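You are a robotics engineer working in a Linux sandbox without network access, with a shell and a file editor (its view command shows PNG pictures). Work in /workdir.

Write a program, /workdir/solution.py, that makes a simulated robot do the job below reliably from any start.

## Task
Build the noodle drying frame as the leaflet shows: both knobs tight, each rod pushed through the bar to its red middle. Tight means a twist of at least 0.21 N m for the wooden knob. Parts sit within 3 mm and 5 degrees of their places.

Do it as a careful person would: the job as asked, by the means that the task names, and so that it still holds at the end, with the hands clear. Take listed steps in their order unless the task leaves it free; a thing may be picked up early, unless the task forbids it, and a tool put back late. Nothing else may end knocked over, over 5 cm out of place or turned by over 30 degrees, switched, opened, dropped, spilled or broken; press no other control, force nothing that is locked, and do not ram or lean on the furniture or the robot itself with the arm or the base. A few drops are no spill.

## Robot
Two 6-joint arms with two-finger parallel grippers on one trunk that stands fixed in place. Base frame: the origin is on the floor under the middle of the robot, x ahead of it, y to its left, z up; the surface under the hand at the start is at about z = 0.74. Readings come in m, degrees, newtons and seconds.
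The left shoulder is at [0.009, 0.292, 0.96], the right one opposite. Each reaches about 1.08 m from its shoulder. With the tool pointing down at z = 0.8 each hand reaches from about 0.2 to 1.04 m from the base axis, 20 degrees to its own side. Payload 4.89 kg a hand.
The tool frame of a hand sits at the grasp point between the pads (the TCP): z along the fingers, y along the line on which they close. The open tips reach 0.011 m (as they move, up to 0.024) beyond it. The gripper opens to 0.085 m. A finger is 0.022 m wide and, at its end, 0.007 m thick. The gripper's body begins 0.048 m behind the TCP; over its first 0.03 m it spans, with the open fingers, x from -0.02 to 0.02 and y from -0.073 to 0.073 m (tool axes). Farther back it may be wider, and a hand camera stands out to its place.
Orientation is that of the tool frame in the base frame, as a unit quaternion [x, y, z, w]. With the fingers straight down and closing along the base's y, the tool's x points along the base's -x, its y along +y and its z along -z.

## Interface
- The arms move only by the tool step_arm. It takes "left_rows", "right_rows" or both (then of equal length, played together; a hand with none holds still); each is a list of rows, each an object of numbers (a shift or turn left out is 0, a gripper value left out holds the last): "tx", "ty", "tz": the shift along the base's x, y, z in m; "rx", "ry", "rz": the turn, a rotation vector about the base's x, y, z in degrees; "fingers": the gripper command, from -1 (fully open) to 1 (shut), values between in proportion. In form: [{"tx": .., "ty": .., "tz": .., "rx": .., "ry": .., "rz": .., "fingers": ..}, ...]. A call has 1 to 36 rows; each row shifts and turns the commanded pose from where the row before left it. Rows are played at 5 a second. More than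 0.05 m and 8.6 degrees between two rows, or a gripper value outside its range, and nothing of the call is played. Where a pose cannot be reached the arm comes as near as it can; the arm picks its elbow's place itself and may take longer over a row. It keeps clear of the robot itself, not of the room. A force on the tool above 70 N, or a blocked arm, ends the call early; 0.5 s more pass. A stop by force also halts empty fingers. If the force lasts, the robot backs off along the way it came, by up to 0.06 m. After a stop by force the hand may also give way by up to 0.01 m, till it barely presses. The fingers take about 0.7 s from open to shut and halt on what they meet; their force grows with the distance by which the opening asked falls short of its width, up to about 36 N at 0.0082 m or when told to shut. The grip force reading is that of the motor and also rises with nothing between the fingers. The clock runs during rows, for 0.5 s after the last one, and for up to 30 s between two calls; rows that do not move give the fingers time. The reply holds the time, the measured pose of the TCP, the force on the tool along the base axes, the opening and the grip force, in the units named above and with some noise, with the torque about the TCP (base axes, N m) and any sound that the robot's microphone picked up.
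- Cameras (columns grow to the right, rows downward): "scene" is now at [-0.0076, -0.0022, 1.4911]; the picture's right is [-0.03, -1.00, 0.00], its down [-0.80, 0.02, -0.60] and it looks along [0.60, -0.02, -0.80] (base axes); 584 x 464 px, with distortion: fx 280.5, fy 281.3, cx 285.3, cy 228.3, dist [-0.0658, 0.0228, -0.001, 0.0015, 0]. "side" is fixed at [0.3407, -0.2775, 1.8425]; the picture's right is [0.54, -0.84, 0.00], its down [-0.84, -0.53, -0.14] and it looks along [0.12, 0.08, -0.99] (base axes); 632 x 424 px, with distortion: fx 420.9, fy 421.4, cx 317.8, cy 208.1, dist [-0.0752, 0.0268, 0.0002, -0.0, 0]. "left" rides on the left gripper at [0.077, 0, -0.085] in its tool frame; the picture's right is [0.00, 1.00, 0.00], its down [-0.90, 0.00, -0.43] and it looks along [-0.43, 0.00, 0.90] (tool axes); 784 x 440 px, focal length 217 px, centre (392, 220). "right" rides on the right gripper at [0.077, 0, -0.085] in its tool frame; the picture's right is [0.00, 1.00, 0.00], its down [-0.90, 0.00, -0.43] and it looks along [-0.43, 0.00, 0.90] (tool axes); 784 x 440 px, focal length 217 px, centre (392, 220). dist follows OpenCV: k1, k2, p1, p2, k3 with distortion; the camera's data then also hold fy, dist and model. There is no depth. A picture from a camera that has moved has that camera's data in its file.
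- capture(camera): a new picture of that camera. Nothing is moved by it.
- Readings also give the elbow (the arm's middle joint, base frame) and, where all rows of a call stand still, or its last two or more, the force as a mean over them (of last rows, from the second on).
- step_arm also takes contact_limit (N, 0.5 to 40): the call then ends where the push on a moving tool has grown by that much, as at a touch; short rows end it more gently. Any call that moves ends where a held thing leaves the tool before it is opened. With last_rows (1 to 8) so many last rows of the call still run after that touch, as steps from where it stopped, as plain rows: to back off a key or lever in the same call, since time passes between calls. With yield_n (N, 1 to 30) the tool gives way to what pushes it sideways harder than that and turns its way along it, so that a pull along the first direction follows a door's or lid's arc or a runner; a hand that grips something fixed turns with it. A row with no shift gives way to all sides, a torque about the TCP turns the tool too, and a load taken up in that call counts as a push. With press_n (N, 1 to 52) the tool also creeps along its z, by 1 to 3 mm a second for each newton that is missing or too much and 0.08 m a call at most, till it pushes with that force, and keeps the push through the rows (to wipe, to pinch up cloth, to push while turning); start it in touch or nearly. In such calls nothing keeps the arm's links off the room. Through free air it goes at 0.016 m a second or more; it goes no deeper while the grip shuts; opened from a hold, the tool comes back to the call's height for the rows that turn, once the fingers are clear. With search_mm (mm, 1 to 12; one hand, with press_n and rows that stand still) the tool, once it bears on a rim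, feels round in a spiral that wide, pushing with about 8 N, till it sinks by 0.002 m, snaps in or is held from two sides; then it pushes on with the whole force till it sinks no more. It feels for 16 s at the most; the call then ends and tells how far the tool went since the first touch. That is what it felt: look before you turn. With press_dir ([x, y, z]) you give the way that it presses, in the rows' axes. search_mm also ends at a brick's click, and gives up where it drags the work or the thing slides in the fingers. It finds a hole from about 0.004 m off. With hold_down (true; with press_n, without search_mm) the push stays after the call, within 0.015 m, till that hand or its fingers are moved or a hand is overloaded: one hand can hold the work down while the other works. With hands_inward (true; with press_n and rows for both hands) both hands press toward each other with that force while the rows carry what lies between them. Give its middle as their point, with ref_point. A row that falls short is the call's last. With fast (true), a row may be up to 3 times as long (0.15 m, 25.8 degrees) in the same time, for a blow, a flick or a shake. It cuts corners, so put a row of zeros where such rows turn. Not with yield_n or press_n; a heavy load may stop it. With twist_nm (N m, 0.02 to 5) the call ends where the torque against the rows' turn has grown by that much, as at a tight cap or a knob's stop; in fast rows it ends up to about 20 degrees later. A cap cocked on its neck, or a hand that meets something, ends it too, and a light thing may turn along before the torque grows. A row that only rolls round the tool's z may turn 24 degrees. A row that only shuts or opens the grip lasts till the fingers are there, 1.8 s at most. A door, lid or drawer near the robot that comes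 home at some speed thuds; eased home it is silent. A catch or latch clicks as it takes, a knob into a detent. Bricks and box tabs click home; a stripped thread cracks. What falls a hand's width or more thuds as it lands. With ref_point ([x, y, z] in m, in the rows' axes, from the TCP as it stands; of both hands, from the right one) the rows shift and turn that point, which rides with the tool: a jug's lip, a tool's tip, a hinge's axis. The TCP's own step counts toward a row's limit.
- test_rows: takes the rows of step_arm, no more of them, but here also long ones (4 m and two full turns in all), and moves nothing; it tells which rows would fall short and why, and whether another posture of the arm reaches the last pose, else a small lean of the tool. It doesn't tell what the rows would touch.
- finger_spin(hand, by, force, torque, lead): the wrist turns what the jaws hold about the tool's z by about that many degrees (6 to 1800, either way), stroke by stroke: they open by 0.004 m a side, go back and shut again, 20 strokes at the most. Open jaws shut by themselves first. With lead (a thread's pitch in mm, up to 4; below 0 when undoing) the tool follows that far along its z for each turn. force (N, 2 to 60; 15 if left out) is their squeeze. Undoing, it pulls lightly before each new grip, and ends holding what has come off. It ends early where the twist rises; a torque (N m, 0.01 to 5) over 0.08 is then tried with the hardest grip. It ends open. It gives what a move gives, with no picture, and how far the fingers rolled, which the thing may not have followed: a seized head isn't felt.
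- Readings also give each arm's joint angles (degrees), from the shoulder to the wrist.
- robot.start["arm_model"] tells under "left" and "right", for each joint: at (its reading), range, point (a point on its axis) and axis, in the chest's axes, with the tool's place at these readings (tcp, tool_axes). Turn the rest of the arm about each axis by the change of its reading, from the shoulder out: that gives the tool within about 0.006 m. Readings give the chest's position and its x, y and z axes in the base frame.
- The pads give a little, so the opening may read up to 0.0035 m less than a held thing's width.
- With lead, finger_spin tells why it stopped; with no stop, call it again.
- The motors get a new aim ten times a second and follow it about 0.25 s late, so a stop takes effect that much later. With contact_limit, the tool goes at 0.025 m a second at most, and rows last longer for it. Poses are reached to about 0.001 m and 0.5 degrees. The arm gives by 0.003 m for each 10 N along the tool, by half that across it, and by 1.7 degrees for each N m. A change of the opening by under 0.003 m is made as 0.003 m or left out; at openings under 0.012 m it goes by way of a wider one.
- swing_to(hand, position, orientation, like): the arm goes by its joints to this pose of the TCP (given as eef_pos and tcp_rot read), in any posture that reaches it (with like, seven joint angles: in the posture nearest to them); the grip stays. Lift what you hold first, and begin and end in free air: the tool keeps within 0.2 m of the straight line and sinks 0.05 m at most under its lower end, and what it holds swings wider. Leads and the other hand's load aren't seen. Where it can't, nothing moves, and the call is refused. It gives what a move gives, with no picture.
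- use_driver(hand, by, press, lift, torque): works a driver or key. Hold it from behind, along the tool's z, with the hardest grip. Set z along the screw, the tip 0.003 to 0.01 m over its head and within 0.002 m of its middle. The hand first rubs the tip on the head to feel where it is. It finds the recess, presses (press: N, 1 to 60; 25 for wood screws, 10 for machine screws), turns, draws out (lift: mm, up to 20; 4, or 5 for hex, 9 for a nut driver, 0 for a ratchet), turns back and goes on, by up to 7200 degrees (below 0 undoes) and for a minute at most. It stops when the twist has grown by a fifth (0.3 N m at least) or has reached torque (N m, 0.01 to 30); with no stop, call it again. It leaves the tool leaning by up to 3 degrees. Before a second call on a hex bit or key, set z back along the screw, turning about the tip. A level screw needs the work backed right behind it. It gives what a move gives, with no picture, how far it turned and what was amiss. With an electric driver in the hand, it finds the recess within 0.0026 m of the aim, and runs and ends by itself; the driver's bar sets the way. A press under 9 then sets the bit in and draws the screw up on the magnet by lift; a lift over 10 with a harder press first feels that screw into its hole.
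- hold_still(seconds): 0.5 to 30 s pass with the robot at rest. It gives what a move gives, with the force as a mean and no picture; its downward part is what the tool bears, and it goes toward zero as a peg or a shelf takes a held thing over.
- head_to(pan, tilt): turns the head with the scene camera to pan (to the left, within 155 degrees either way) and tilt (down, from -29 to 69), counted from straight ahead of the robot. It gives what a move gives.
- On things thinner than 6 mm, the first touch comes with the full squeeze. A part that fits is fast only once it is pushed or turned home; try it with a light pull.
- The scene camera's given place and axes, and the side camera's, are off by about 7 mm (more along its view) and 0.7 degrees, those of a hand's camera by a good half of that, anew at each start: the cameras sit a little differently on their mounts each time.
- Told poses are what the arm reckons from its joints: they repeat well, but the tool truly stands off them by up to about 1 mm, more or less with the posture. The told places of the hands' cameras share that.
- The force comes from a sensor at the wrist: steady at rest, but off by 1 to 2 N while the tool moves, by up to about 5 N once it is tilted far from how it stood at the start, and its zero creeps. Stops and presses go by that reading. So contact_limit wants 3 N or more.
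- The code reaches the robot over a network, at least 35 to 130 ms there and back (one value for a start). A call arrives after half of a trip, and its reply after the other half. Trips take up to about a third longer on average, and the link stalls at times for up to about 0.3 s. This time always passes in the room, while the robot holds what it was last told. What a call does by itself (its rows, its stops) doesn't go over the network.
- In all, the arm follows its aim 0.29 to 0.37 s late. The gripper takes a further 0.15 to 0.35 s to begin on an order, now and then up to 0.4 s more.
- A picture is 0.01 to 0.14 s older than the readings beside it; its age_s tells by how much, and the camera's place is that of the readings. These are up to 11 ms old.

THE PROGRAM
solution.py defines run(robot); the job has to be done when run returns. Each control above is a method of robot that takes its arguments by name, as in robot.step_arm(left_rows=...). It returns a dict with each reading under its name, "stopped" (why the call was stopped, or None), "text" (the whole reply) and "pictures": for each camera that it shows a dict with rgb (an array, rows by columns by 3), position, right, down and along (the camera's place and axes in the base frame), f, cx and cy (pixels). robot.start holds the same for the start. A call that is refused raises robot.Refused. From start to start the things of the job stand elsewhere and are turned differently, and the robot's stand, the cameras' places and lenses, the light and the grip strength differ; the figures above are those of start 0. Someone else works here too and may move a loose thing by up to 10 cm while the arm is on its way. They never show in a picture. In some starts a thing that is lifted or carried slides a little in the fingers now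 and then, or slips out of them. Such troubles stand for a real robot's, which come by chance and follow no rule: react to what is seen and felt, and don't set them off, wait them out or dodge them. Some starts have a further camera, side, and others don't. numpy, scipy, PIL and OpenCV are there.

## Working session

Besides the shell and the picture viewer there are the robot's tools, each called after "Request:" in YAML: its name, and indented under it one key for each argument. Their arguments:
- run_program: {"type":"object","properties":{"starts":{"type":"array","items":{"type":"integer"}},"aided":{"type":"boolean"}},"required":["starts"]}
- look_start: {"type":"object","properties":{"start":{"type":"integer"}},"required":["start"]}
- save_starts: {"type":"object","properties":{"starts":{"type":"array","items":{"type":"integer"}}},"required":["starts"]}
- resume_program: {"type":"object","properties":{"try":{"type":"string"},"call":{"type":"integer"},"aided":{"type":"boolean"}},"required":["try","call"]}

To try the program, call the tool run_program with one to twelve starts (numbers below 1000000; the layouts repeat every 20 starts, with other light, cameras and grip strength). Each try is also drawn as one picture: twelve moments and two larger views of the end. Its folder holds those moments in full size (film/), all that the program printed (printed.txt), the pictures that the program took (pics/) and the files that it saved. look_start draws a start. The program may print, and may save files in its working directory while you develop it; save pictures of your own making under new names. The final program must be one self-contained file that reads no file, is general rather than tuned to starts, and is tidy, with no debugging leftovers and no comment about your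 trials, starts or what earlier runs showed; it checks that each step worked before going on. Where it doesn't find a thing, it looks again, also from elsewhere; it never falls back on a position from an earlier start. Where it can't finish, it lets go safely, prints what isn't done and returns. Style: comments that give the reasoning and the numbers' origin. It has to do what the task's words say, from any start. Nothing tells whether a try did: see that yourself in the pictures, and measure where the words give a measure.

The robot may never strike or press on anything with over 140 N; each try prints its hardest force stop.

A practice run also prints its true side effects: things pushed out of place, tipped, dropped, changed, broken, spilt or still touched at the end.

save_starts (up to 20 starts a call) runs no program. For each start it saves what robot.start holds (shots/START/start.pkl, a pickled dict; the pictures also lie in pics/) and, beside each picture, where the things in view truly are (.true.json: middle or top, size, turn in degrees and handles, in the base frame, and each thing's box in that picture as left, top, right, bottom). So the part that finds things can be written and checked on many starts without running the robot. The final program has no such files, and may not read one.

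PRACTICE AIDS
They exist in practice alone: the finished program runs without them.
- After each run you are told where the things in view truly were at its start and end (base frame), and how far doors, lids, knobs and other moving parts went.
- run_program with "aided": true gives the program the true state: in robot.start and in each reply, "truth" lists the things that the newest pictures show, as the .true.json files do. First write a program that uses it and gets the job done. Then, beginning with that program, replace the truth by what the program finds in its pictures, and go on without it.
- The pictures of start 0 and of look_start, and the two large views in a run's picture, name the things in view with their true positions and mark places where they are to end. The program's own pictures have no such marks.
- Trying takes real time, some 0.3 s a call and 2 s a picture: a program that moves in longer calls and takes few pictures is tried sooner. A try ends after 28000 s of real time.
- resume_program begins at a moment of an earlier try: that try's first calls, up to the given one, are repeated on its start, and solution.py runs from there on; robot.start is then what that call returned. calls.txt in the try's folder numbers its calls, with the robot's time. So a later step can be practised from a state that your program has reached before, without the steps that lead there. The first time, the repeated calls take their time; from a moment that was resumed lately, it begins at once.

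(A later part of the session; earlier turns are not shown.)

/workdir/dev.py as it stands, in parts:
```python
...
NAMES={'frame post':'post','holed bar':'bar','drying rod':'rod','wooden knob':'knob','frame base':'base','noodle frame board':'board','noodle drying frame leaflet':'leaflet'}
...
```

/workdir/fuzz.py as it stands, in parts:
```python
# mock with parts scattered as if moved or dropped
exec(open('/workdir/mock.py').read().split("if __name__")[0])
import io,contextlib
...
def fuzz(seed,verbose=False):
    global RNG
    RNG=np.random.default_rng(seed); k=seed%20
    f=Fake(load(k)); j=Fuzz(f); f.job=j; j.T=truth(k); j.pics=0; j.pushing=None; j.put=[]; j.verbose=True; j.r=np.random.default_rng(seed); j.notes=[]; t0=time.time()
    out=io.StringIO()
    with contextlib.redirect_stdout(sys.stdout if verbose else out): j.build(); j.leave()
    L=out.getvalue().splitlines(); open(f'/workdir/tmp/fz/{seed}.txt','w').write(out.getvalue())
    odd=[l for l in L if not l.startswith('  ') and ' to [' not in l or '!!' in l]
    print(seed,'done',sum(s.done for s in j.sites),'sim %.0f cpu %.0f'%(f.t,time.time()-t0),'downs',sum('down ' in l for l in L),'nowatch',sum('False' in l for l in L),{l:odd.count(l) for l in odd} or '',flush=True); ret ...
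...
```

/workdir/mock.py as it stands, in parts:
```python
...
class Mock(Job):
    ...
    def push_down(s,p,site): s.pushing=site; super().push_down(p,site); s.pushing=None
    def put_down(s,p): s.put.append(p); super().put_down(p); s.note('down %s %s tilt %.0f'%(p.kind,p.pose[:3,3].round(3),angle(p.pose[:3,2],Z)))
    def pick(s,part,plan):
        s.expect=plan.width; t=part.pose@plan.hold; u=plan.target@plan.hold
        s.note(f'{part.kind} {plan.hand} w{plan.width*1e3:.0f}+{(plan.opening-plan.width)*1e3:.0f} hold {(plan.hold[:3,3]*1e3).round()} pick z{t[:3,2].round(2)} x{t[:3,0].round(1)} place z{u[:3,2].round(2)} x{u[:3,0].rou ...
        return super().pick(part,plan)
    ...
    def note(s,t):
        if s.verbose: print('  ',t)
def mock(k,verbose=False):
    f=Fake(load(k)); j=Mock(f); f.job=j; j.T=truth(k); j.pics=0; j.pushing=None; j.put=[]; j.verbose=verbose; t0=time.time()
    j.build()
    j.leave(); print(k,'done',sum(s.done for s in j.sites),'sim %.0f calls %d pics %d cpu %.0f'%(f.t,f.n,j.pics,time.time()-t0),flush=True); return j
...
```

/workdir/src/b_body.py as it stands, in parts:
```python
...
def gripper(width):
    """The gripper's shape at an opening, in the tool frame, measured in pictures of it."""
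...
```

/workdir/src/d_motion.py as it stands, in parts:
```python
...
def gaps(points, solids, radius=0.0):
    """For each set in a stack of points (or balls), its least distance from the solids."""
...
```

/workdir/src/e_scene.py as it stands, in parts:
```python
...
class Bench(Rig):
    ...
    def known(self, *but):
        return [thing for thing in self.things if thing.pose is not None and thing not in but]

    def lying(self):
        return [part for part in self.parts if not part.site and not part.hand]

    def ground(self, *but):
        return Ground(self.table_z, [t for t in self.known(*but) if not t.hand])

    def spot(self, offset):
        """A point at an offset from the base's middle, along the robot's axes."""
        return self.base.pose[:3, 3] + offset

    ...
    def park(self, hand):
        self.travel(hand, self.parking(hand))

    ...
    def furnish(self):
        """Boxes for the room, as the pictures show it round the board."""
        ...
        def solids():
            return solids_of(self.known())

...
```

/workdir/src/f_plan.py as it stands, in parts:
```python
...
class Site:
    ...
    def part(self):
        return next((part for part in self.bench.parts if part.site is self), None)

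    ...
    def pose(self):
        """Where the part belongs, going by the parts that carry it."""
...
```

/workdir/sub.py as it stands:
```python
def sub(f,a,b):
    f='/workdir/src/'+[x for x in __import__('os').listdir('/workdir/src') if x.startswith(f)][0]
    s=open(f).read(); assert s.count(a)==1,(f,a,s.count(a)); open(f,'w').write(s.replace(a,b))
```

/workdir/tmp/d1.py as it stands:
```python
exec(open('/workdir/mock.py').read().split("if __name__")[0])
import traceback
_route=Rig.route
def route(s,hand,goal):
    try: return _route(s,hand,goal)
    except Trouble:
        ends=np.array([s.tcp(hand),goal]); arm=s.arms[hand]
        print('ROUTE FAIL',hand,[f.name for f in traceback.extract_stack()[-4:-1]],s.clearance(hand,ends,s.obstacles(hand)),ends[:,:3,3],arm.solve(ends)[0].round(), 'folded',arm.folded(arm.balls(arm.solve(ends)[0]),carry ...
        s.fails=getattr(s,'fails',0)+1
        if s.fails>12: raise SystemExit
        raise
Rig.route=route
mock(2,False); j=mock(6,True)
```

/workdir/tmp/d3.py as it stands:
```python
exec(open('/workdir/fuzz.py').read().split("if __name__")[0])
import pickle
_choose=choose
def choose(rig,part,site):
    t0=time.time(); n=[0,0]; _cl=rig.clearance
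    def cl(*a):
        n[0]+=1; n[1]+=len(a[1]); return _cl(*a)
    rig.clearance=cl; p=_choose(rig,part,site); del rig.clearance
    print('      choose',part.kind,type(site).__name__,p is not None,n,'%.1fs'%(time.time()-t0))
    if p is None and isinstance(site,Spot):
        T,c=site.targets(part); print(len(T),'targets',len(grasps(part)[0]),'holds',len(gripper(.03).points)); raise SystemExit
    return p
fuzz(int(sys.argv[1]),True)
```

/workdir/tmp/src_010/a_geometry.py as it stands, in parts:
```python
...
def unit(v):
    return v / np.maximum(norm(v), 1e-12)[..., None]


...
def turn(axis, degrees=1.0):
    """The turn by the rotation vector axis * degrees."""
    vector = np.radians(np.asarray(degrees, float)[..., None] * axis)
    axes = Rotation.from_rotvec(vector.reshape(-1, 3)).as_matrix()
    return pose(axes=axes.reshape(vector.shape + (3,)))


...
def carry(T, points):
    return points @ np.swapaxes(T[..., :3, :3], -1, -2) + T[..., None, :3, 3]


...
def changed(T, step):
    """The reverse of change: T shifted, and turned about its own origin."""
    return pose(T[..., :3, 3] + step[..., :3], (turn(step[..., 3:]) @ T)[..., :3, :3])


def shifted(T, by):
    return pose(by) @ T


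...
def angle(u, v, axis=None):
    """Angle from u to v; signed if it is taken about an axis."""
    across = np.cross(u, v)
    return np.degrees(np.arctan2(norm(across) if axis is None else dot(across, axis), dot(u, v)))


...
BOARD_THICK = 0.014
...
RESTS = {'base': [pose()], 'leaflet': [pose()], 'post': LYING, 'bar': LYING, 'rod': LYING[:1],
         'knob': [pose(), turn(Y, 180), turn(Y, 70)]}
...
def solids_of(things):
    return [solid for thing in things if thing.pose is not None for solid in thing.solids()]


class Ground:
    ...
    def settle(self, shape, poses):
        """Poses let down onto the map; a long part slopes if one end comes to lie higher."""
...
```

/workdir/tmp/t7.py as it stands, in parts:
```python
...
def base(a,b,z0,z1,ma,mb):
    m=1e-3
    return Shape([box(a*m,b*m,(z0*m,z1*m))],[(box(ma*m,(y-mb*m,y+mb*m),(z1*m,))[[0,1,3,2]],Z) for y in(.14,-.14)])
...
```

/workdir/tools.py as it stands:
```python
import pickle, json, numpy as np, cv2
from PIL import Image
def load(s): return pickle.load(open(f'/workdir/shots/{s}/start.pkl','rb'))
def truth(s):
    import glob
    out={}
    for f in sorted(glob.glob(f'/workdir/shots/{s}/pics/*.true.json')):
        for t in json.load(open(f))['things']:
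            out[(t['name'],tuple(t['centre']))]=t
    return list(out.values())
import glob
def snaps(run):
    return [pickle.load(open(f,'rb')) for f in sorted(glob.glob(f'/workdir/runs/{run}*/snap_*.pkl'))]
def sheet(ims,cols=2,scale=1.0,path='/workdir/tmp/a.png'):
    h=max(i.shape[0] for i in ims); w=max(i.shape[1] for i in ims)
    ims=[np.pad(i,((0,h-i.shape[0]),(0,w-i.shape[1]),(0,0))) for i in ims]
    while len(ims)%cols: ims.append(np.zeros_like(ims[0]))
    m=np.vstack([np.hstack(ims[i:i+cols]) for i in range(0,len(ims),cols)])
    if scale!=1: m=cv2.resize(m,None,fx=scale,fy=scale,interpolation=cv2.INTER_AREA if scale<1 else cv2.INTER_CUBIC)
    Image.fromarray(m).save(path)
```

```bash
cd /workdir && sed -i "s|open('/workdir/fuzz.py').read().split(\"if __name__\")\[0\]|open('/workdir/fuzz.py').read().rsplit(\"if __name__\",1)[0]|" tmp/d3.py && python3 tmp/d3.py 22 | cut -c1-200 | tail -22
```

```text
   knob left w31+24 hold [ 0.  0. 21.] pick z[-0. -0. -1.] x[ 0.  1. -0.] place z[-0.  0. -1.] x[ 1. -0. -0.] q[  44.   36.   57.   94.   90. -136.]
      choose knob Site True [2, 9] 0.0s
   watch right True [ 0.09 -0.2   0.02] off 0.08
knob at +140 mm: knob to [ 0.219  0.046 -0.002] z[ 0. -0. -1.]
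      choose knob Site False [0, 0] 0.0s
      choose knob Spot True [51, 159] 0.3s
   knob left w31+24 hold [  0.   0. -16.] pick z[ 0. -0. -1.] x[-0.3  1.  -0. ] place z[ 0.  0. -1.] x[-0.3  1.  -0. ] q[  1.  35. 101. 136.  90. -74.]
      choose knob Spot True [2, 9] 0.0s
   down knob [0.67  0.27  0.769] tilt 180
      choose knob Site False [0, 0] 0.0s
      choose knob Spot True [398, 1717] 1.0s
   knob left w31+24 hold [  0.   0. -16.] pick z[ 0. -0. -1.] x[-0.  1. -0.] place z[ 0.  0. -1.] x[-0.  1. -0.] q[  2.  27. 115. 142.  90. -88.]
      choose knob Spot True [2, 9] 0.0s
   down knob [0.67  0.31  0.769] tilt 180
      choose knob Site False [0, 0] 0.0s
      choose knob Spot True [416, 1843] 1.1s
   knob left w31+24 hold [  0.   0. -16.] pick z[ 0.  0. -1.] x[-0.  1. -0.] place z[ 0.  0. -1.] x[-0.  1. -0.] q[ -3.  26. 117. 143.  90. -93.]
      choose knob Spot True [2, 9] 0.0s
   down knob [0.63  0.31  0.769] tilt 180
      choose knob Site False [0, 0] 0.0s
      choose knob Spot False [444, 1998] 1.2s
72 targets 1872 holds 1072
```

```bash
cd /workdir && python3 -c "
exec(open('/workdir/dev.py').read())
for k in range(20):
    T=truth(k); b=np.array([x['centre'] for x in T if NAMES[x['name']]=='base'][0])
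    print(k,b[:2],[(NAMES[x['name']],(np.array(x['centre'])-b).round(3).tolist(),x['tilt']) for x in T if NAMES[x['name']] in('knob','leaflet')], len(T))"; sed -n '/^class Spot/,$p' src/f_plan.py
```

```text
0 [ 0.505 -0.05 ] [('knob', [-0.113, 0.169, 0.002], 0), ('knob', [0.201, 0.18, 0.002], 0), ('leaflet', [0.413, -0.244, 0.106], 0)] 14
1 [0.505 0.05 ] [('knob', [-0.106, -0.007, 0.002], 0), ('knob', [-0.036, 0.222, 0.002], 0), ('leaflet', [0.348, -0.223, 0.106], 0)] 14
2 [ 0.505 -0.05 ] [('knob', [-0.048, 0.414, 0.002], 0), ('knob', [0.102, -0.013, 0.002], 0), ('leaflet', [0.364, -0.322, 0.106], 0)] 14
3 [0.455 0.05 ] [('knob', [-0.075, 0.215, 0.002], 0), ('knob', [0.102, 0.414, 0.002], 0), ('leaflet', [0.411, -0.242, 0.106], 0)] 14
4 [0.505 0.05 ] [('knob', [-0.1, 0.232, 0.002], 0), ('knob', [0.075, 0.218, 0.002], 0), ('leaflet', [0.392, -0.271, 0.106], 0)] 14
5 [0.455 0.1  ] [('knob', [-0.106, 0.13, 0.002], 0), ('knob', [0.251, 0.061, -0.011], 180), ('leaflet', [0.349, -0.309, 0.106], 0)] 14
6 [ 0.455 -0.05 ] [('knob', [-0.028, 0.434, -0.011], 5), ('knob', [-0.107, 0.024, 0.002], 0)] 13
7 [0.505 0.05 ] [('knob', [0.028, 0.459, -0.011], 180), ('knob', [-0.104, 0.03, 0.002], 0), ('leaflet', [0.413, -0.228, 0.106], 0)] 14
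8 [0.455 0.   ] [('knob', [0.179, 0.233, 0.002], 0), ('knob', [0.242, 0.135, -0.011], 180), ('leaflet', [0.325, -0.212, 0.106], 0)] 14
9 [0.505 0.05 ] [('knob', [0.099, -0.033, 0.002], 0), ('knob', [-0.026, 0.231, 0.002], 0), ('leaflet', [0.383, -0.273, 0.106], 0)] 14
10 [0.455 0.   ] [('knob', [-0.113, 0.23, 0.002], 0), ('knob', [0.098, 0.22, 0.002], 0), ('leaflet', [0.359, -0.271, 0.106], 0)] 14
11 [0.505 0.05 ] [('knob', [0.051, 0.455, -0.011], 180), ('knob', [-0.11, 0.17, 0.002], 0), ('leaflet', [0.339, -0.229, 0.106], 0)] 14
12 [0.405 0.05 ] [('knob', [-0.106, 0.178, 0.002], 0), ('knob', [-0.112, 0.082, 0.002], 0), ('leaflet', [0.403, -0.277, 0.106], 0)] 14
13 [ 0.505 -0.05 ] [('knob', [-0.104, 0.151, 0.002], 0), ('knob', [0.106, 0.411, 0.002], 0), ('leaflet', [0.331, -0.331, 0.106], 0)] 14
14 [0.455 0.05 ] [('knob', [-0.102, 0.13, 0.002], 0), ('knob', [0.035, 0.22, 0.002], 0), ('leaflet', [0.318, -0.242, 0.106], 0)] 14
15 [0.455 0.05 ] [('knob', [0.022, 0.208, 0.002], 0), ('knob', [0.071, 0.433, -0.01], 8), ('leaflet', [0.384, -0.239, 0.106], 0)] 14
16 [0.505 0.15 ] [('knob', [-0.11, 0.162, 0.002], 0), ('knob', [0.151, 0.209, 0.002], 0), ('leaflet', [0.368, -0.284, 0.106], 0)] 14
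17 [0.505 0.05 ] [('knob', [0.295, 0.049, -0.012], 70), ('knob', [0.141, 0.22, 0.002], 0), ('leaflet', [0.352, -0.242, 0.106], 0)] 14
18 [0.505 0.05 ] [('knob', [0.012, 0.21, 0.002], 0), ('knob', [-0.057, 0.218, 0.002], 0), ('leaflet', [0.34, -0.207, 0.106], 0)] 14
19 [0.505 0.1  ] [('knob', [0.127, 0.027, 0.002], 0), ('knob', [0.152, 0.191, 0.002], 0), ('leaflet', [0.373, -0.296, 0.106], 0)] 14
class Spot:
    """Any free place on the board, to put a part down and take it anew."""
    kind, length, hands = 'spot', 0.012, HANDS

    def __init__(self, bench):
        self.bench = bench

    def way(self):
        return -Z

    def targets(self, part):
        bench, ground = self.bench, self.bench.ground(part)
        # A knob on its head gets upright by way of its side: a hand cannot turn it in one go.
        rests, costs = (turn(Y, [0, 70, 180]), [0, 20, 40]) if part.kind == 'knob' else \
            (LYING[0] @ turn(Z, [0, 90, 180, 270]), [0] * 4)
        x, y, yaw, rest = np.array(list(itertools.product(
            np.arange(-0.12, 0.13, 0.04), np.arange(-0.36, 0.37, 0.04), range(0, 360, 90),
            range(len(rests))))).T
        rest = rest.astype(int)
        poses = bench.board.pose @ pose(np.column_stack([x, y, 0 * x])) @ turn(Z, yaw) \
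            @ np.array(rests)[rest]
        poses = shifted(poses, (bench.table_z + BOARD_THICK + 0.005 * (part.kind == 'rod')
                                - carry(poses, part.shape.corners)[..., 2].min(1))[:, None] * Z)
        points = carry(poses, part.shape.points[::1 + len(part.shape.points) // 40])
        around = points[:, :, None] + box(0.02, 0.02, (0,))
        free = np.abs(ground.height(around) - bench.table_z - BOARD_THICK).max((1, 2)) < 0.003
        # It is of no use to put a part back as it lay; away from the frame there is more room.
        moved = change(part.pose, poses)
        free &= (norm(moved[:, :3]) > 0.06) | (angle(poses[:, :3, 2], part.pose[:3, 2]) > 45)
        room = SHAPES['base'].solids[0].at(bench.base.pose).distance(poses[:, :3, 3])
        costs = np.array(costs)[rest] + norm(moved[:, :3]) / 0.3 - np.minimum(room, 0.15) / 0.05
        # A few of each kind are enough.
        best = [k for kind in set(zip(rest, yaw)) for k in sorted(
            np.flatnonzero(free & (rest == kind[0]) & (yaw == kind[1])), key=costs.item)[:18:3]]
        if not part.hand:
            return poses[best], costs[best]
        # Where it lay before is the last resort, but there a rod does not roll away.
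        return (np.concatenate([part.last[None], poses[best]]),
                np.append(-10 if part.kind == 'rod' else 60, costs[best]))

    def cost(self, tools, q):
        lean = angle(tools[..., :3, 2], -Z)
        return np.where(lean < 70, lean / 30, np.inf)


Plan = namedtuple('Plan', 'hand hold width opening target')


def alike(A, B):
    """Whether poses are within about 25 mm or 30 degrees of each other."""
    return np.linalg.norm((A - B)[..., :3, :] * [1.35, 1.35, 1.35, 40], axis=(-2, -1)) < 1


def choose(rig, part, site):
    """The best clear way to grip a part, unless a hand has it, and to bring it to a place."""
    if part.hand:
        hands, holds, widths, hold_costs = ([part.hand], inv(part.in_hand)[None],
                                            [rig.width(part.hand)], 0)
    else:
        if part.kind in ROUND:
            part.pose = levelled(part.pose)
        hands, (holds, widths, hold_costs) = site.hands, grasps(part)
    targets, target_costs = site.targets(part)
    if not len(targets) or not len(holds):
        return None
    grips, tools, costs = part.pose @ holds, targets[:, None] @ holds, []
    for hand in hands:
        arm = rig.arms[hand]
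        (now, _), (first, spare0), (then, spare1) = map(arm.solve, (rig.tcp(hand), grips, tools))
        spare = np.minimum(spare0, spare1)
        cost = (target_costs[:, None] + hold_costs + site.cost(tools, then)
                + np.maximum(20 - spare, 0) / 5 + (norm(first - now) + norm(then - first)) / 200)
        for by, failed in rig.tried:
            cost = cost + 2.5 * (by == hand) * (alike(tools, failed) | alike(grips, failed))
        costs.append(np.where(spare > 4, cost, np.inf))
    costs = np.array(costs)
    solids = {hand: rig.surroundings(hand, part) for hand in hands}

    def clear(hand, poses, width, also=(), gap=TIGHT_GAP):
        # A grip that has been made already will do as long as nothing touches.
        least = 0.0005 if part.hand else gap
        return rig.clearance(hand, poses, solids[hand] + list(also), width).min() > least

    @functools.cache
    def opening(hand, k):
        """The widest opening with which the fingers can go down round the part."""
        if part.hand:
            return widths[k]
        down = shifted(grips[k], np.array([0, 0.012, 0.03, HOVER])[:, None] * Z)
        if clear(hand, down[:1], widths[k]) and clear(hand, down[-1:], LOOK_WIDTH, gap=MARGIN / 2):
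            return next((widths[k] + more for more in (0.024, 0.013, 0.007)
                         if clear(hand, down, widths[k] + more, part.solids())), None)
        return None

    way_in = -np.linspace(0, site.length + SET_BACK, 6)[:, None] * site.way()
    order = np.argsort(costs, axis=None)[:np.isfinite(costs).sum()]
    gripping = (option for option in zip(*np.unravel_index(order, costs.shape))
                if opening(hands[option[0]], option[2]))
    for h, t, k in itertools.islice(gripping, 300):
        hand, tool = hands[h], tools[t, k]
        if clear(hand, shifted(tool, way_in), widths[k]) and \
                clear(hand, tool @ pose([0 * Z, -0.02 * Z, -0.05 * Z]), widths[k] + RELEASE):
            return Plan(hand, holds[k], widths[k], opening(hand, k), targets[t])
    return None
```

```bash
cd /workdir && cat > tmp/e6.py <<'EOF'
from sub import sub
sub('b', '''class Arm:
''', '''def lowest(tools):
    """How low the gripper reaches at each of these poses."""
    corners = gripper(0.04).corners
    return tools[..., 2, 3] + (tools[..., 2, :3] @ corners[ConvexHull(corners).vertices].T).min(-1)


class Arm:
''')
sub('f', '''        return np.where(lean < 70, lean / 30, np.inf)
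''', '''        over_board = lowest(tools) > self.bench.table_z + BOARD_THICK
        return np.where((lean < 70) & over_board, lean / 30, np.inf)
''')
sub('f', '''        rests, costs = (turn(Y, [0, 70, 180]), [0, 20, 40]) if part.kind == 'knob' else \\
''', '''        rests, costs = (turn(Y, [0, 70, 90, 180]), [0, 20, 25, 40]) if part.kind == 'knob' else \\
''')
sub('f', '''np.where(spare > 4, cost, np.inf))''', '''np.where((spare > 4) & (lowest(grips) > rig.table_z), cost, np.inf))''')
sub('f', '''itertools.islice(gripping, 300)''', '''itertools.islice(gripping, 1000)''')
EOF
PYTHONPATH=/workdir python3 tmp/e6.py
python3 - <<'EOF'
s=open('/workdir/mock.py').read()
s=s.replace("""    def put_down(s,p): s.put.append(p); super().put_down(p); s.note(""","""    def put_down(s,p):
        s.put.append(p); super().put_down(p); a=angle(p.pose[:3,2],Z)
        if p.kind=='knob' and 50<a<115: p.pose=s.ground(p).settle(p.shape,changed(p.pose,np.r_[0,0,0,unit(np.cross(Z,p.pose[:3,2]))*(70-a)])[None])[0]
        s.note(""")
open('/workdir/mock.py','w').write(s)
EOF
cat > fuzzk.py <<'EOF'
# knobs only, scattered and turned, with the whole kit shifted
exec(open('/workdir/fuzz.py').read().rsplit("if __name__",1)[0])
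class K(Fuzz):
    def calibrate(s,*a):
        super().calibrate()
        for site in s.sites[:3]:
            p=next(p for p in s.lying() if p.kind==site.kind); p.pose=site.pose(); p.site=site; site.checked=True
        s.sites=s.sites[:5]
        for p in s.parts[-2:]:
            others=solids_of(s.known(p)); G=s.ground(p)
            for _ in range(500):
                c=s.spot(s.r.uniform([-.14,-.1,0],[.3,.47,0])); R=RESTS['knob']; T=pose(c)@turn(Z,s.r.uniform(0,360))@R[s.r.integers(3)]
                T=G.settle(p.shape,T[None])[0]
                if gaps(carry(T,p.shape.points)[None],[x for t in s.known(p) if t is not s.board for x in t.solids()])[0]>.012 and T[2,3]<.775: break
            p.pose=T; print(f'knob to {(T[:3,3]-s.spot(0)).round(3)} z{T[:3,2].round(2)}')
    def find_base(s):
        super().find_base(); d=np.r_[s.r.uniform([.4,-.08],[.55,.16]),0]-s.base.pose[:3,3]*[1,1,0]
        for t in s.truth: t.pose=shifted(t.pose,d)
        s.base.pose=[t for t in s.truth if t.kind=='base'][0].pose; print('base to',s.spot(0).round(3),'[ to [')
    def work_on(s,site): return Mock.work_on(s,site)
    def survey(s): s.find_base(); s.furnish(); s.calibrate(); s.park('left'); s.park('right')
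Fuzz=K
if __name__=='__main__':
    if len(sys.argv)==2: fuzz(int(sys.argv[1]),True)
    else:
        for k in range(int(sys.argv[1]),int(sys.argv[2])): fuzz(k)
EOF
(timeout 500 python3 fuzzk.py 100 140 > tmp/m1.txt 2>&1 & timeout 500 python3 fuzzk.py 140 180 > tmp/m2.txt 2>&1; wait; cat tmp/m1.txt tmp/m2.txt | cut -c1-250)
```

```text
100 done 5 sim 514 cpu 5 downs 1 nowatch 0 
101 done 5 sim 519 cpu 4 downs 1 nowatch 0 
102 done 5 sim 603 cpu 7 downs 3 nowatch 0 
103 done 5 sim 466 cpu 4 downs 0 nowatch 0 
104 done 5 sim 481 cpu 3 downs 0 nowatch 0 
105 done 5 sim 518 cpu 4 downs 1 nowatch 0 
106 done 5 sim 519 cpu 6 downs 1 nowatch 0 
107 done 5 sim 592 cpu 7 downs 3 nowatch 0 
108 done 5 sim 515 cpu 5 downs 1 nowatch 0 
109 done 5 sim 476 cpu 4 downs 0 nowatch 0 
110 done 5 sim 484 cpu 4 downs 0 nowatch 0 
111 done 5 sim 480 cpu 5 downs 0 nowatch 0 
112 done 5 sim 867 cpu 21 downs 8 nowatch 0 
113 done 5 sim 489 cpu 5 downs 0 nowatch 0 
114 done 5 sim 643 cpu 8 downs 4 nowatch 0 
115 done 5 sim 610 cpu 7 downs 3 nowatch 0 
116 done 5 sim 482 cpu 5 downs 0 nowatch 1 
117 done 5 sim 504 cpu 6 downs 0 nowatch 0 
118 done 5 sim 515 cpu 4 downs 1 nowatch 0 
119 done 5 sim 643 cpu 16 downs 4 nowatch 0 
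120 done 5 sim 549 cpu 5 downs 2 nowatch 0 
121 done 5 sim 554 cpu 5 downs 2 nowatch 0 
122 done 5 sim 472 cpu 4 downs 0 nowatch 0 
123 done 5 sim 602 cpu 7 downs 3 nowatch 0 
124 done 5 sim 477 cpu 4 downs 0 nowatch 0 
125 done 5 sim 584 cpu 6 downs 2 nowatch 0 
126 done 5 sim 562 cpu 5 downs 2 nowatch 0 
127 done 5 sim 523 cpu 4 downs 1 nowatch 0 
128 done 5 sim 524 cpu 5 downs 1 nowatch 0 
129 done 5 sim 472 cpu 3 downs 0 nowatch 0 
130 done 5 sim 465 cpu 3 downs 0 nowatch 0 
131 done 5 sim 607 cpu 9 downs 3 nowatch 0 
132 done 5 sim 592 cpu 6 downs 3 nowatch 0 
133 done 5 sim 614 cpu 7 downs 3 nowatch 0 
134 done 5 sim 636 cpu 9 downs 4 nowatch 0 
135 done 5 sim 559 cpu 6 downs 2 nowatch 0 
136 done 5 sim 525 cpu 5 downs 1 nowatch 0 
137 done 5 sim 552 cpu 5 downs 2 nowatch 0 
138 done 5 sim 461 cpu 3 downs 0 nowatch 0 
139 done 5 sim 467 cpu 3 downs 0 nowatch 0 
140 done 5 sim 579 cpu 9 downs 2 nowatch 0 
141 done 5 sim 583 cpu 8 downs 3 nowatch 0 
142 done 5 sim 540 cpu 10 downs 1 nowatch 0 
143 done 5 sim 475 cpu 3 downs 0 nowatch 0 
144 done 5 sim 511 cpu 4 downs 1 nowatch 0 
145 done 5 sim 562 cpu 7 downs 2 nowatch 0 
146 done 4 sim 613 cpu 41 downs 2 nowatch 9 {'no knob can be gripped': 1, 'the knob is not where it was': 1, 'no knob is to be seen': 8}
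147 done 5 sim 565 cpu 6 downs 2 nowatch 0 
148 done 5 sim 501 cpu 8 downs 0 nowatch 0 {'no clear way for the right arm': 1}
149 done 5 sim 549 cpu 6 downs 2 nowatch 0 
150 done 5 sim 484 cpu 3 downs 0 nowatch 0 
151 done 5 sim 467 cpu 4 downs 0 nowatch 0 
152 done 5 sim 602 cpu 7 downs 3 nowatch 0 
153 done 5 sim 609 cpu 6 downs 3 nowatch 0 
154 done 5 sim 627 cpu 6 downs 4 nowatch 0 
155 done 5 sim 548 cpu 5 downs 2 nowatch 0 
156 done 5 sim 587 cpu 9 downs 2 nowatch 0 
157 done 5 sim 604 cpu 8 downs 3 nowatch 0 
158 done 5 sim 559 cpu 5 downs 2 nowatch 0 
159 done 5 sim 506 cpu 4 downs 1 nowatch 0 
160 done 5 sim 592 cpu 7 downs 3 nowatch 0 
161 done 5 sim 672 cpu 10 downs 5 nowatch 0 
162 done 5 sim 477 cpu 4 downs 0 nowatch 0 
163 done 5 sim 648 cpu 13 downs 4 nowatch 0 
164 done 5 sim 616 cpu 11 downs 3 nowatch 0 
165 done 5 sim 467 cpu 4 downs 0 nowatch 0 
166 done 4 sim 495 cpu 20 downs 0 nowatch 4 {'no knob can be gripped': 1, 'the knob is not where it was': 1, 'no knob is to be seen': 8}
167 done 5 sim 605 cpu 8 downs 3 nowatch 0 
168 done 5 sim 522 cpu 5 downs 1 nowatch 0 
169 done 5 sim 478 cpu 3 downs 0 nowatch 0 
170 done 5 sim 576 cpu 5 downs 3 nowatch 0 
171 done 5 sim 798 cpu 17 downs 7 nowatch 0 
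172 done 5 sim 575 cpu 8 downs 2 nowatch 1 
173 done 5 sim 473 cpu 3 downs 0 nowatch 0 
174 done 5 sim 563 cpu 4 downs 2 nowatch 0 
175 done 5 sim 518 cpu 4 downs 1 nowatch 0 
176 done 5 sim 556 cpu 6 downs 2 nowatch 0 
177 done 5 sim 664 cpu 8 downs 4 nowatch 0 
178 done 5 sim 490 cpu 3 downs 0 nowatch 0 
179 done 5 sim 591 cpu 6 downs 3 nowatch 0 
```

```bash
cd /workdir && for k in 146 166 112 171 148; do echo "== $k"; grep -v "watch.*True" tmp/fz/$k.txt | uniq | cut -c1-190 | head -28; done
```

```text
== 146
base to [0.52  0.011 0.767] [ to [
knob to [ 0.178 -0.052  0.002] z[0. 0. 1.]
knob to [0.136 0.248 0.002] z[ 0. -0. -1.]
   watch right False [-0.12  0.07  0.15] off 0.21
   knob left w31+24 hold [-16.   0.  -9.] pick z[-0.87  0.   -0.5 ] x[-0.5  0.   0.9] place z[-0.   -0.77 -0.64] x[ 0.   0.6 -0.8] q[ -24.   38.  106.  118.   45. -124.]
   down knob [0.645 0.331 0.769] tilt 70
   watch right False [-0.28 -0.42  0.42] off 0.57
   watch right False [-0.28 -0.42  0.42] off 0.52
   knob left w31+24 hold [-12.   0.  10.] pick z[ 0.    0.34 -0.94] x[-0.   0.9  0.3] place z[-0.   -0.77 -0.64] x[ 0.   0.6 -0.8] q[ -24.   38.  106.  119.   45. -124.]
   down knob [0.645 0.331 0.769] tilt 0
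   watch right False [-0.11 -0.04  0.17] off 0.14
   knob left w31+24 hold [ 0.  0. 21.] pick z[-0. -0. -1.] x[ 0.5  0.9 -0. ] place z[-0.  0. -1.] x[ 1. -0. -0.] q[  39.   30.   67.   97.   90. -141.]
   watch right False [-0.28 -0.42  0.41] off 0.57
   watch right False [-0.28 -0.42  0.41] off 0.52
no knob can be gripped
   watch right False [-0.28 -0.42  0.42] off 0.57
   watch right False [-0.28 -0.42  0.42] off 0.52
   watch right False [-0.11  0.16  0.16] off 0.26
the knob is not where it was
no knob is to be seen
== 166
base to [ 0.507 -0.039  0.767] [ to [
knob to [0.17  0.032 0.002] z[0. 0. 1.]
knob to [ 0.283  0.168 -0.012] z[0. 0. 1.]
   knob left w31+24 hold [ 0.  0. 21.] pick z[-0. -0. -1.] x[ 0.7  0.7 -0. ] place z[-0.  0. -1.] x[ 1.  -0.3 -0. ] q[  43.   35.   59.   95.   90. -152.]
   watch left False [-0.1  -0.21  0.38] off 0.35
no knob can be gripped
   watch left False [-0.25  0.44  0.41] off 0.58
   watch left False [-0.25  0.44  0.41] off 0.52
   watch left False [-0.07 -0.26  0.18] off 0.31
the knob is not where it was
no knob is to be seen
== 112
base to [0.417 0.123 0.767] [ to [
knob to [ 0.211 -0.09   0.002] z[-0.  0. -1.]
knob to [ 0.222  0.451 -0.012] z[ 0.94 -0.09  0.34]
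   knob left w31+24 hold [ -2.   1. -16.] pick z[-0.15 -0.09 -0.98] x[ 0.9  0.5 -0.2] place z[-0.15 -0.09 -0.98] x[ 0.9  0.5 -0.2] q[  17.   35.   98.  127.   83. -133.]
   down knob [0.582 0.043 0.769] tilt 180
   knob left w31+24 hold [ -2.   1. -16.] pick z[-0.15 -0.09 -0.98] x[ 0.9  0.5 -0.2] place z[-0.15 -0.09 -0.98] x[ 0.9  0.5 -0.2] q[  27.   43.   85.  122.   82. -123.]
   down knob [0.582 0.003 0.769] tilt 180
   knob left w31+24 hold [ -2.   1. -16.] pick z[-0.15 -0.09 -0.98] x[ 0.9  0.5 -0.2] place z[-0.15 -0.09 -0.98] x[ 0.9  0.5 -0.2] q[  17.   35.   98.  127.   83. -133.]
   down knob [ 0.582 -0.037  0.769] tilt 180
   knob right w31+24 hold [ -2.   1. -16.] pick z[-0.15 -0.09 -0.98] x[-0.9 -0.5  0.2] place z[-0.15 -0.09 -0.98] x[-0.9 -0.5  0.2] q[ 30.  46.  78. 113.  90.   0.]
   down knob [0.582 0.003 0.769] tilt 180
   knob right w31+24 hold [ -2.   1. -16.] pick z[-0.15 -0.09 -0.98] x[-0.9 -0.5  0.2] place z[-0.15 -0.09 -0.98] x[-0.9 -0.5  0.2] q[ 33.  49.  72. 110.  89.   3.]
   down knob [0.582 0.123 0.769] tilt 180
   knob left w31+24 hold [-10.   0. -12.] pick z[-0.64  0.   -0.77] x[-0.8  0.   0.6] place z[-0.   -0.77 -0.64] x[ 0.   0.6 -0.8] q[ -42.   28.  122.  111.   55. -145.]
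   down knob [0.582 0.443 0.769] tilt 70
   knob left w31+24 hold [-14.   0.   8.] pick z[ 0.    0.17 -0.98] x[ 0.  -1.  -0.2] place z[-0.   -0.87 -0.5 ] x[-0.  -0.5  0.9] q[-39.  39. 106.  97.  47.  32.]
   down knob [0.582 0.443 0.769] tilt 0
   knob left w31+24 hold [ 0.  0. 21.] pick z[-0.  0. -1.] x[0. 1. 0.] place z[-0.  0. -1.] x[ 1. -0. -0.] q[  37.   10.   96.  105.   90. -143.]
   knob left w31+24 hold [-10.   0.  12.] pick z[-0.5   0.05 -0.87] x[-0.9  0.1  0.5] place z[-0.   -0.64 -0.77] x[ 0.   0.8 -0.6] q[ -37.   32.  110.  115.   59. -135.]
   down knob [0.582 0.483 0.769] tilt 0
   knob left w31+24 hold [ 0.  0. 21.] pick z[-0. -0. -1.] x[-0.  1. -0.] place z[-0. -0. -1.] x[ 0.9  0.5 -0. ] q[   4.  -16.  119.  104.   90. -146.]
== 171
base to [0.415 0.102 0.767] [ to [
knob to [0.099 0.055 0.002] z[-0.9  -0.29  0.34]
knob to [0.056 0.409 0.002] z[ 0.  0. -1.]
   knob right w31+24 hold [-16.   0.   5.] pick z[-0.33 -0.1  -0.94] x[-0.9 -0.3  0.3] place z[-0.34  0.   -0.94] x[-0.9  0.   0.3] q[34. 57. 55. 96. 79. 32.]
   down knob [0.58  0.142 0.769] tilt 70
   knob right w31+24 hold [-16.   0.   8.] pick z[-0.17  0.   -0.98] x[-1.   0.   0.2] place z[-0.17  0.   -0.98] x[-1.   0.   0.2] q[ 40.  61.  48. 101.  84.  39.]
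   down knob [0.58  0.102 0.769] tilt 70
   knob right w31+24 hold [-16.   0.   8.] pick z[-0.17  0.   -0.98] x[-1.   0.   0.2] place z[-0.17  0.   -0.98] x[-1.   0.   0.2] q[ 38.  56.  57. 106.  84.  37.]
   down knob [ 0.58  -0.018  0.769] tilt 70
   knob right w31+24 hold [-16.   0.   8.] pick z[-0.17  0.   -0.98] x[-1.   0.   0.2] place z[-0.17  0.   -0.98] x[-1.   0.   0.2] q[ 30.  45.  78. 115.  85.  30.]
   down knob [ 0.58  -0.058  0.769] tilt 70
   knob right w31+24 hold [-13.   4.  13.] pick z[ 0.18  0.22 -0.96] x[-1.   0.1 -0.2] place z[-0.22 -0.84 -0.5 ] x[-0.1 -0.5  0.9] q[ 36.  65.  48.  60. 123. -22.]
   down knob [ 0.58  -0.058  0.769] tilt 0
   knob right w31+24 hold [ 1. -3. 21.] pick z[-0.04  0.17 -0.98] x[ 0.3 -1.  -0.2] place z[-0.17  0.04 -0.98] x[ 1.  -0.3 -0.2] q[  29.    7.   98.   97.   83. -137.]
   knob left w31+24 hold [-16.   0.  -9.] pick z[-0.87 -0.   -0.5 ] x[-0.5 -0.   0.9] place z[-0.   -0.77 -0.64] x[ 0.   0.6 -0.8] q[ -48.   25.  125.  109.   59. -150.]
   down knob [0.46  0.462 0.769] tilt 70
   knob left w31+24 hold [-12.   0.  10.] pick z[ 0.    0.34 -0.94] x[-0.   0.9  0.3] place z[-0.   -0.77 -0.64] x[ 0.   0.6 -0.8] q[ -48.   25.  126.  110.   59. -150.]
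   down knob [0.46  0.462 0.769] tilt 0
   knob left w31+24 hold [ 0.  0. 21.] pick z[-0. -0. -1.] x[ 0.5  0.9 -0. ] place z[-0. -0. -1.] x[ 0.9  0.5 -0. ] q[   7.  -14.  119.  104.   90. -143.]
== 148
base to [0.496 0.052 0.767] [ to [
knob to [0.185 0.282 0.002] z[0. 0. 1.]
knob to [-0.043  0.249  0.002] z[-0.72 -0.6   0.34]
   knob right w31+24 hold [-5.  0. 20.] pick z[ 0.59  0.49 -0.64] x[-0.5 -0.4 -0.8] place z[ 0.3  -0.17 -0.94] x[ 0.8 -0.5  0.3] q[  31.    5.  106.  121.  107. -120.]
no clear way for the right arm
   knob left w31+24 hold [-5.  0. 20.] pick z[ 0.59  0.49 -0.64] x[0.5 0.4 0.8] place z[-0.34  0.   -0.94] x[ 0.9 -0.  -0.3] q[  34.   33.   61.   77.   79. -148.]
   knob left w31+24 hold [ 0.  0. 21.] pick z[-0. -0. -1.] x[ 0.5  0.9 -0. ] place z[-0. -0. -1.] x[ 0.9  0.5 -0. ] q[  12.   -1.  107.  106.   90. -138.]
```

```bash
cd /workdir && cat > tmp/e7.py <<'EOF'
from sub import sub
sub('f', '''np.minimum(room, 0.15) / 0.05
        # A few of each kind are enough.
        best = [k for kind in set(zip(rest, yaw)) for k in sorted(
            np.flatnonzero(free & (rest == kind[0]) & (yaw == kind[1])), key=costs.item)[:18:3]]
''', '''np.minimum(room, 0.15) / 0.025
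        # A few of each kind are enough: the best, and ever fewer of the rest.
        best = [k for kind in set(zip(rest, yaw)) for rank, k in enumerate(sorted(
            np.flatnonzero(free & (rest == kind[0]) & (yaw == kind[1])), key=costs.item))
                if rank in (0, 2, 5, 9, 15, 24, 38, 60)]
''')
sub('f', '''np.append(-10 if part.kind == 'rod' else 60''', '''np.append(-20 if part.kind == 'rod' else 60''')
EOF
PYTHONPATH=/workdir python3 tmp/e7.py; sed -i 's/k=seed%20/k=seed%20; k+=(k==6 and seed>99)/' fuzz.py
(timeout 280 python3 fuzzk.py 100 140 > tmp/m1.txt 2>&1 & timeout 280 python3 fuzzk.py 140 180 > tmp/m2.txt 2>&1; wait; cat tmp/m1.txt tmp/m2.txt | cut -c1-250 | grep -v "done 5.*downs [0-4] nowatch 0 $"; cat tmp/m1.txt tmp/m2.txt | wc -l)
```

```text
116 done 5 sim 482 cpu 7 downs 0 nowatch 1 
148 done 5 sim 501 cpu 8 downs 0 nowatch 0 {'no clear way for the right arm': 1}
172 done 5 sim 574 cpu 9 downs 2 nowatch 1 
76
```

```bash
cd /workdir && (python3 mock.py 0 1 2 3 4 5 6 7 8 9 > tmp/m1.txt 2>&1 & python3 mock.py 10 11 12 13 14 15 16 17 18 19 > tmp/m2.txt 2>&1; wait; cat tmp/m1.txt tmp/m2.txt); python3 mock.py 6 | grep -v "rod right" | cut -c1-200
```

```text
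0 done 11 sim 951 calls 257 pics 124 cpu 17
1 done 11 sim 932 calls 254 pics 124 cpu 13
2 done 11 sim 953 calls 257 pics 124 cpu 19
3 done 11 sim 927 calls 252 pics 124 cpu 22
4 done 11 sim 933 calls 254 pics 124 cpu 17
5 done 11 sim 1015 calls 284 pics 136 cpu 17
   watch right False [-0.03 -0.33  0.39] off 0.40
no clear way for the right arm
   watch right True [ 0.14 -0.14  0.13] off 0.12
no bar can be gripped
no bar can be gripped
no bar can be gripped
no bar can be gripped
no bar can be gripped
no bar can be gripped
no bar can be gripped
no bar can be gripped
no bar can be gripped
no bar can be gripped
6 done 2 sim 280 calls 87 pics 51 cpu 42
7 done 11 sim 1021 calls 284 pics 136 cpu 17
no clear way for the right arm
8 done 11 sim 1049 calls 295 pics 141 cpu 21
9 done 11 sim 935 calls 254 pics 124 cpu 15
10 done 11 sim 930 calls 254 pics 124 cpu 16
11 done 11 sim 1012 calls 284 pics 136 cpu 15
12 done 11 sim 947 calls 255 pics 124 cpu 14
13 done 11 sim 942 calls 257 pics 124 cpu 17
no clear way for the right arm
14 done 11 sim 945 calls 255 pics 126 cpu 25
15 done 11 sim 934 calls 254 pics 124 cpu 17
16 done 11 sim 929 calls 251 pics 124 cpu 15
   watch right True [ 0.14 -0.19  0.08] off 0.10
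17 done 11 sim 976 calls 268 pics 132 cpu 15
18 done 11 sim 943 calls 256 pics 124 cpu 17
   watch right True [ 0.17 -0.17  0.07] off 0.10
19 done 11 sim 936 calls 254 pics 124 cpu 15
   post left w32+24 hold [-14.   0.  77.] pick z[-0.77  0.   -0.64] x[-0.6  0.   0.8] place z[ 0.64  0.   -0.77] x[-0.8  0.  -0.6] q[ 58.  31.  93. 148. 123.  51.]
   watch right False [-0.03 -0.33  0.39] off 0.40
   watch right True [-0.11 -0.22  0.15] off 0.07
no clear way for the right arm
   post left w32+24 hold [-16.   0.   9.] pick z[-0.5   0.   -0.87] x[-0.9  0.   0.5] place z[ 0.87  0.   -0.5 ] x[-0.5  0.  -0.9] q[ 42.  31. 139. 223. 125.  24.]
   watch right True [-0.11 -0.22  0.05] off 0.10
no bar can be gripped
no bar can be gripped
no bar can be gripped
no bar can be gripped
no bar can be gripped
no bar can be gripped
no bar can be gripped
no bar can be gripped
no bar can be gripped
no bar can be gripped
6 done 2 sim 281 calls 87 pics 51 cpu 38
```

```bash
cd /workdir && ls shots/6 shots/6/pics 2>/dev/null; sed -i 's/^mock(2,False); j=mock(6,True)/for k in sys.argv[1:]: mock(int(k),False)/' tmp/d1.py; (python3 tmp/d1.py 6 7 8 > tmp/m1.txt & python3 tmp/d1.py 10 11 12 13 14 > tmp/m2.txt; wait; cat tmp/m1.txt tmp/m2.txt | uniq | cut -c1-200)
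```

```text
shots/6:
pics
start.pkl

shots/6/pics:
000_left.json
000_left.png
000_left.true.json
000_right.json
000_right.png
000_right.true.json
000_scene.json
000_scene.png
000_scene.true.json
000_side.json
000_side.png
000_side.true.json
   watch right False [-0.03 -0.33  0.39] off 0.40
ROUTE FAIL right ['work_on', 'park', 'travel'] [ 0.03   -0.0001] [[ 0.3966 -0.308   0.9122]
 [ 0.5    -0.52    1.1   ]] [[-30. -24. 150. 123.  57. -95.]
 [-30.  -8. 104.  96.  90. -30.]] folded [0.0512 0.0706]
no clear way for the right arm
   watch right True [-0.11 -0.22  0.05] off 0.10
no bar can be gripped
6 done 2 sim 281 calls 87 pics 51 cpu 49
7 done 11 sim 1014 calls 284 pics 136 cpu 17
8 done 11 sim 1020 calls 286 pics 138 cpu 18
10 done 11 sim 930 calls 254 pics 124 cpu 19
11 done 11 sim 1012 calls 284 pics 136 cpu 20
12 done 11 sim 947 calls 255 pics 124 cpu 17
13 done 11 sim 942 calls 257 pics 124 cpu 17
ROUTE FAIL right ['work_on', 'park', 'travel'] [0.0201 0.03  ] [[ 0.406   0.1084  0.8329]
 [ 0.5    -0.42    1.1   ]] [[ 37.  46. 128. 233.  71. -13.]
 [-18. -10. 105.  95.  90. -18.]] folded [0.0752 0.0738]
no clear way for the right arm
14 done 11 sim 945 calls 255 pics 126 cpu 23
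```

```bash
cd /workdir && python3 -c "
import cv2,numpy as np
a=cv2.imread('shots/6/pics/000_scene.png'); b=cv2.imread('shots/6/pics/000_side.png'); c=cv2.imread('shots/6/pics/000_right.png'); d=cv2.imread('shots/6/pics/000_left.png')
def fit(x,h=464): return cv2.resize(x,(round(x.shape[1]*h/x.shape[0]),h))
t=np.hstack([fit(a),fit(b)]); u=np.hstack([d,c]); u=cv2.resize(u,(t.shape[1],round(u.shape[0]*t.shape[1]/u.shape[1])))
cv2.imwrite('tmp/a.png',np.vstack([t,u]))"; grep -l leaflet shots/6/pics/*true.json
```

```text
(no output)
```

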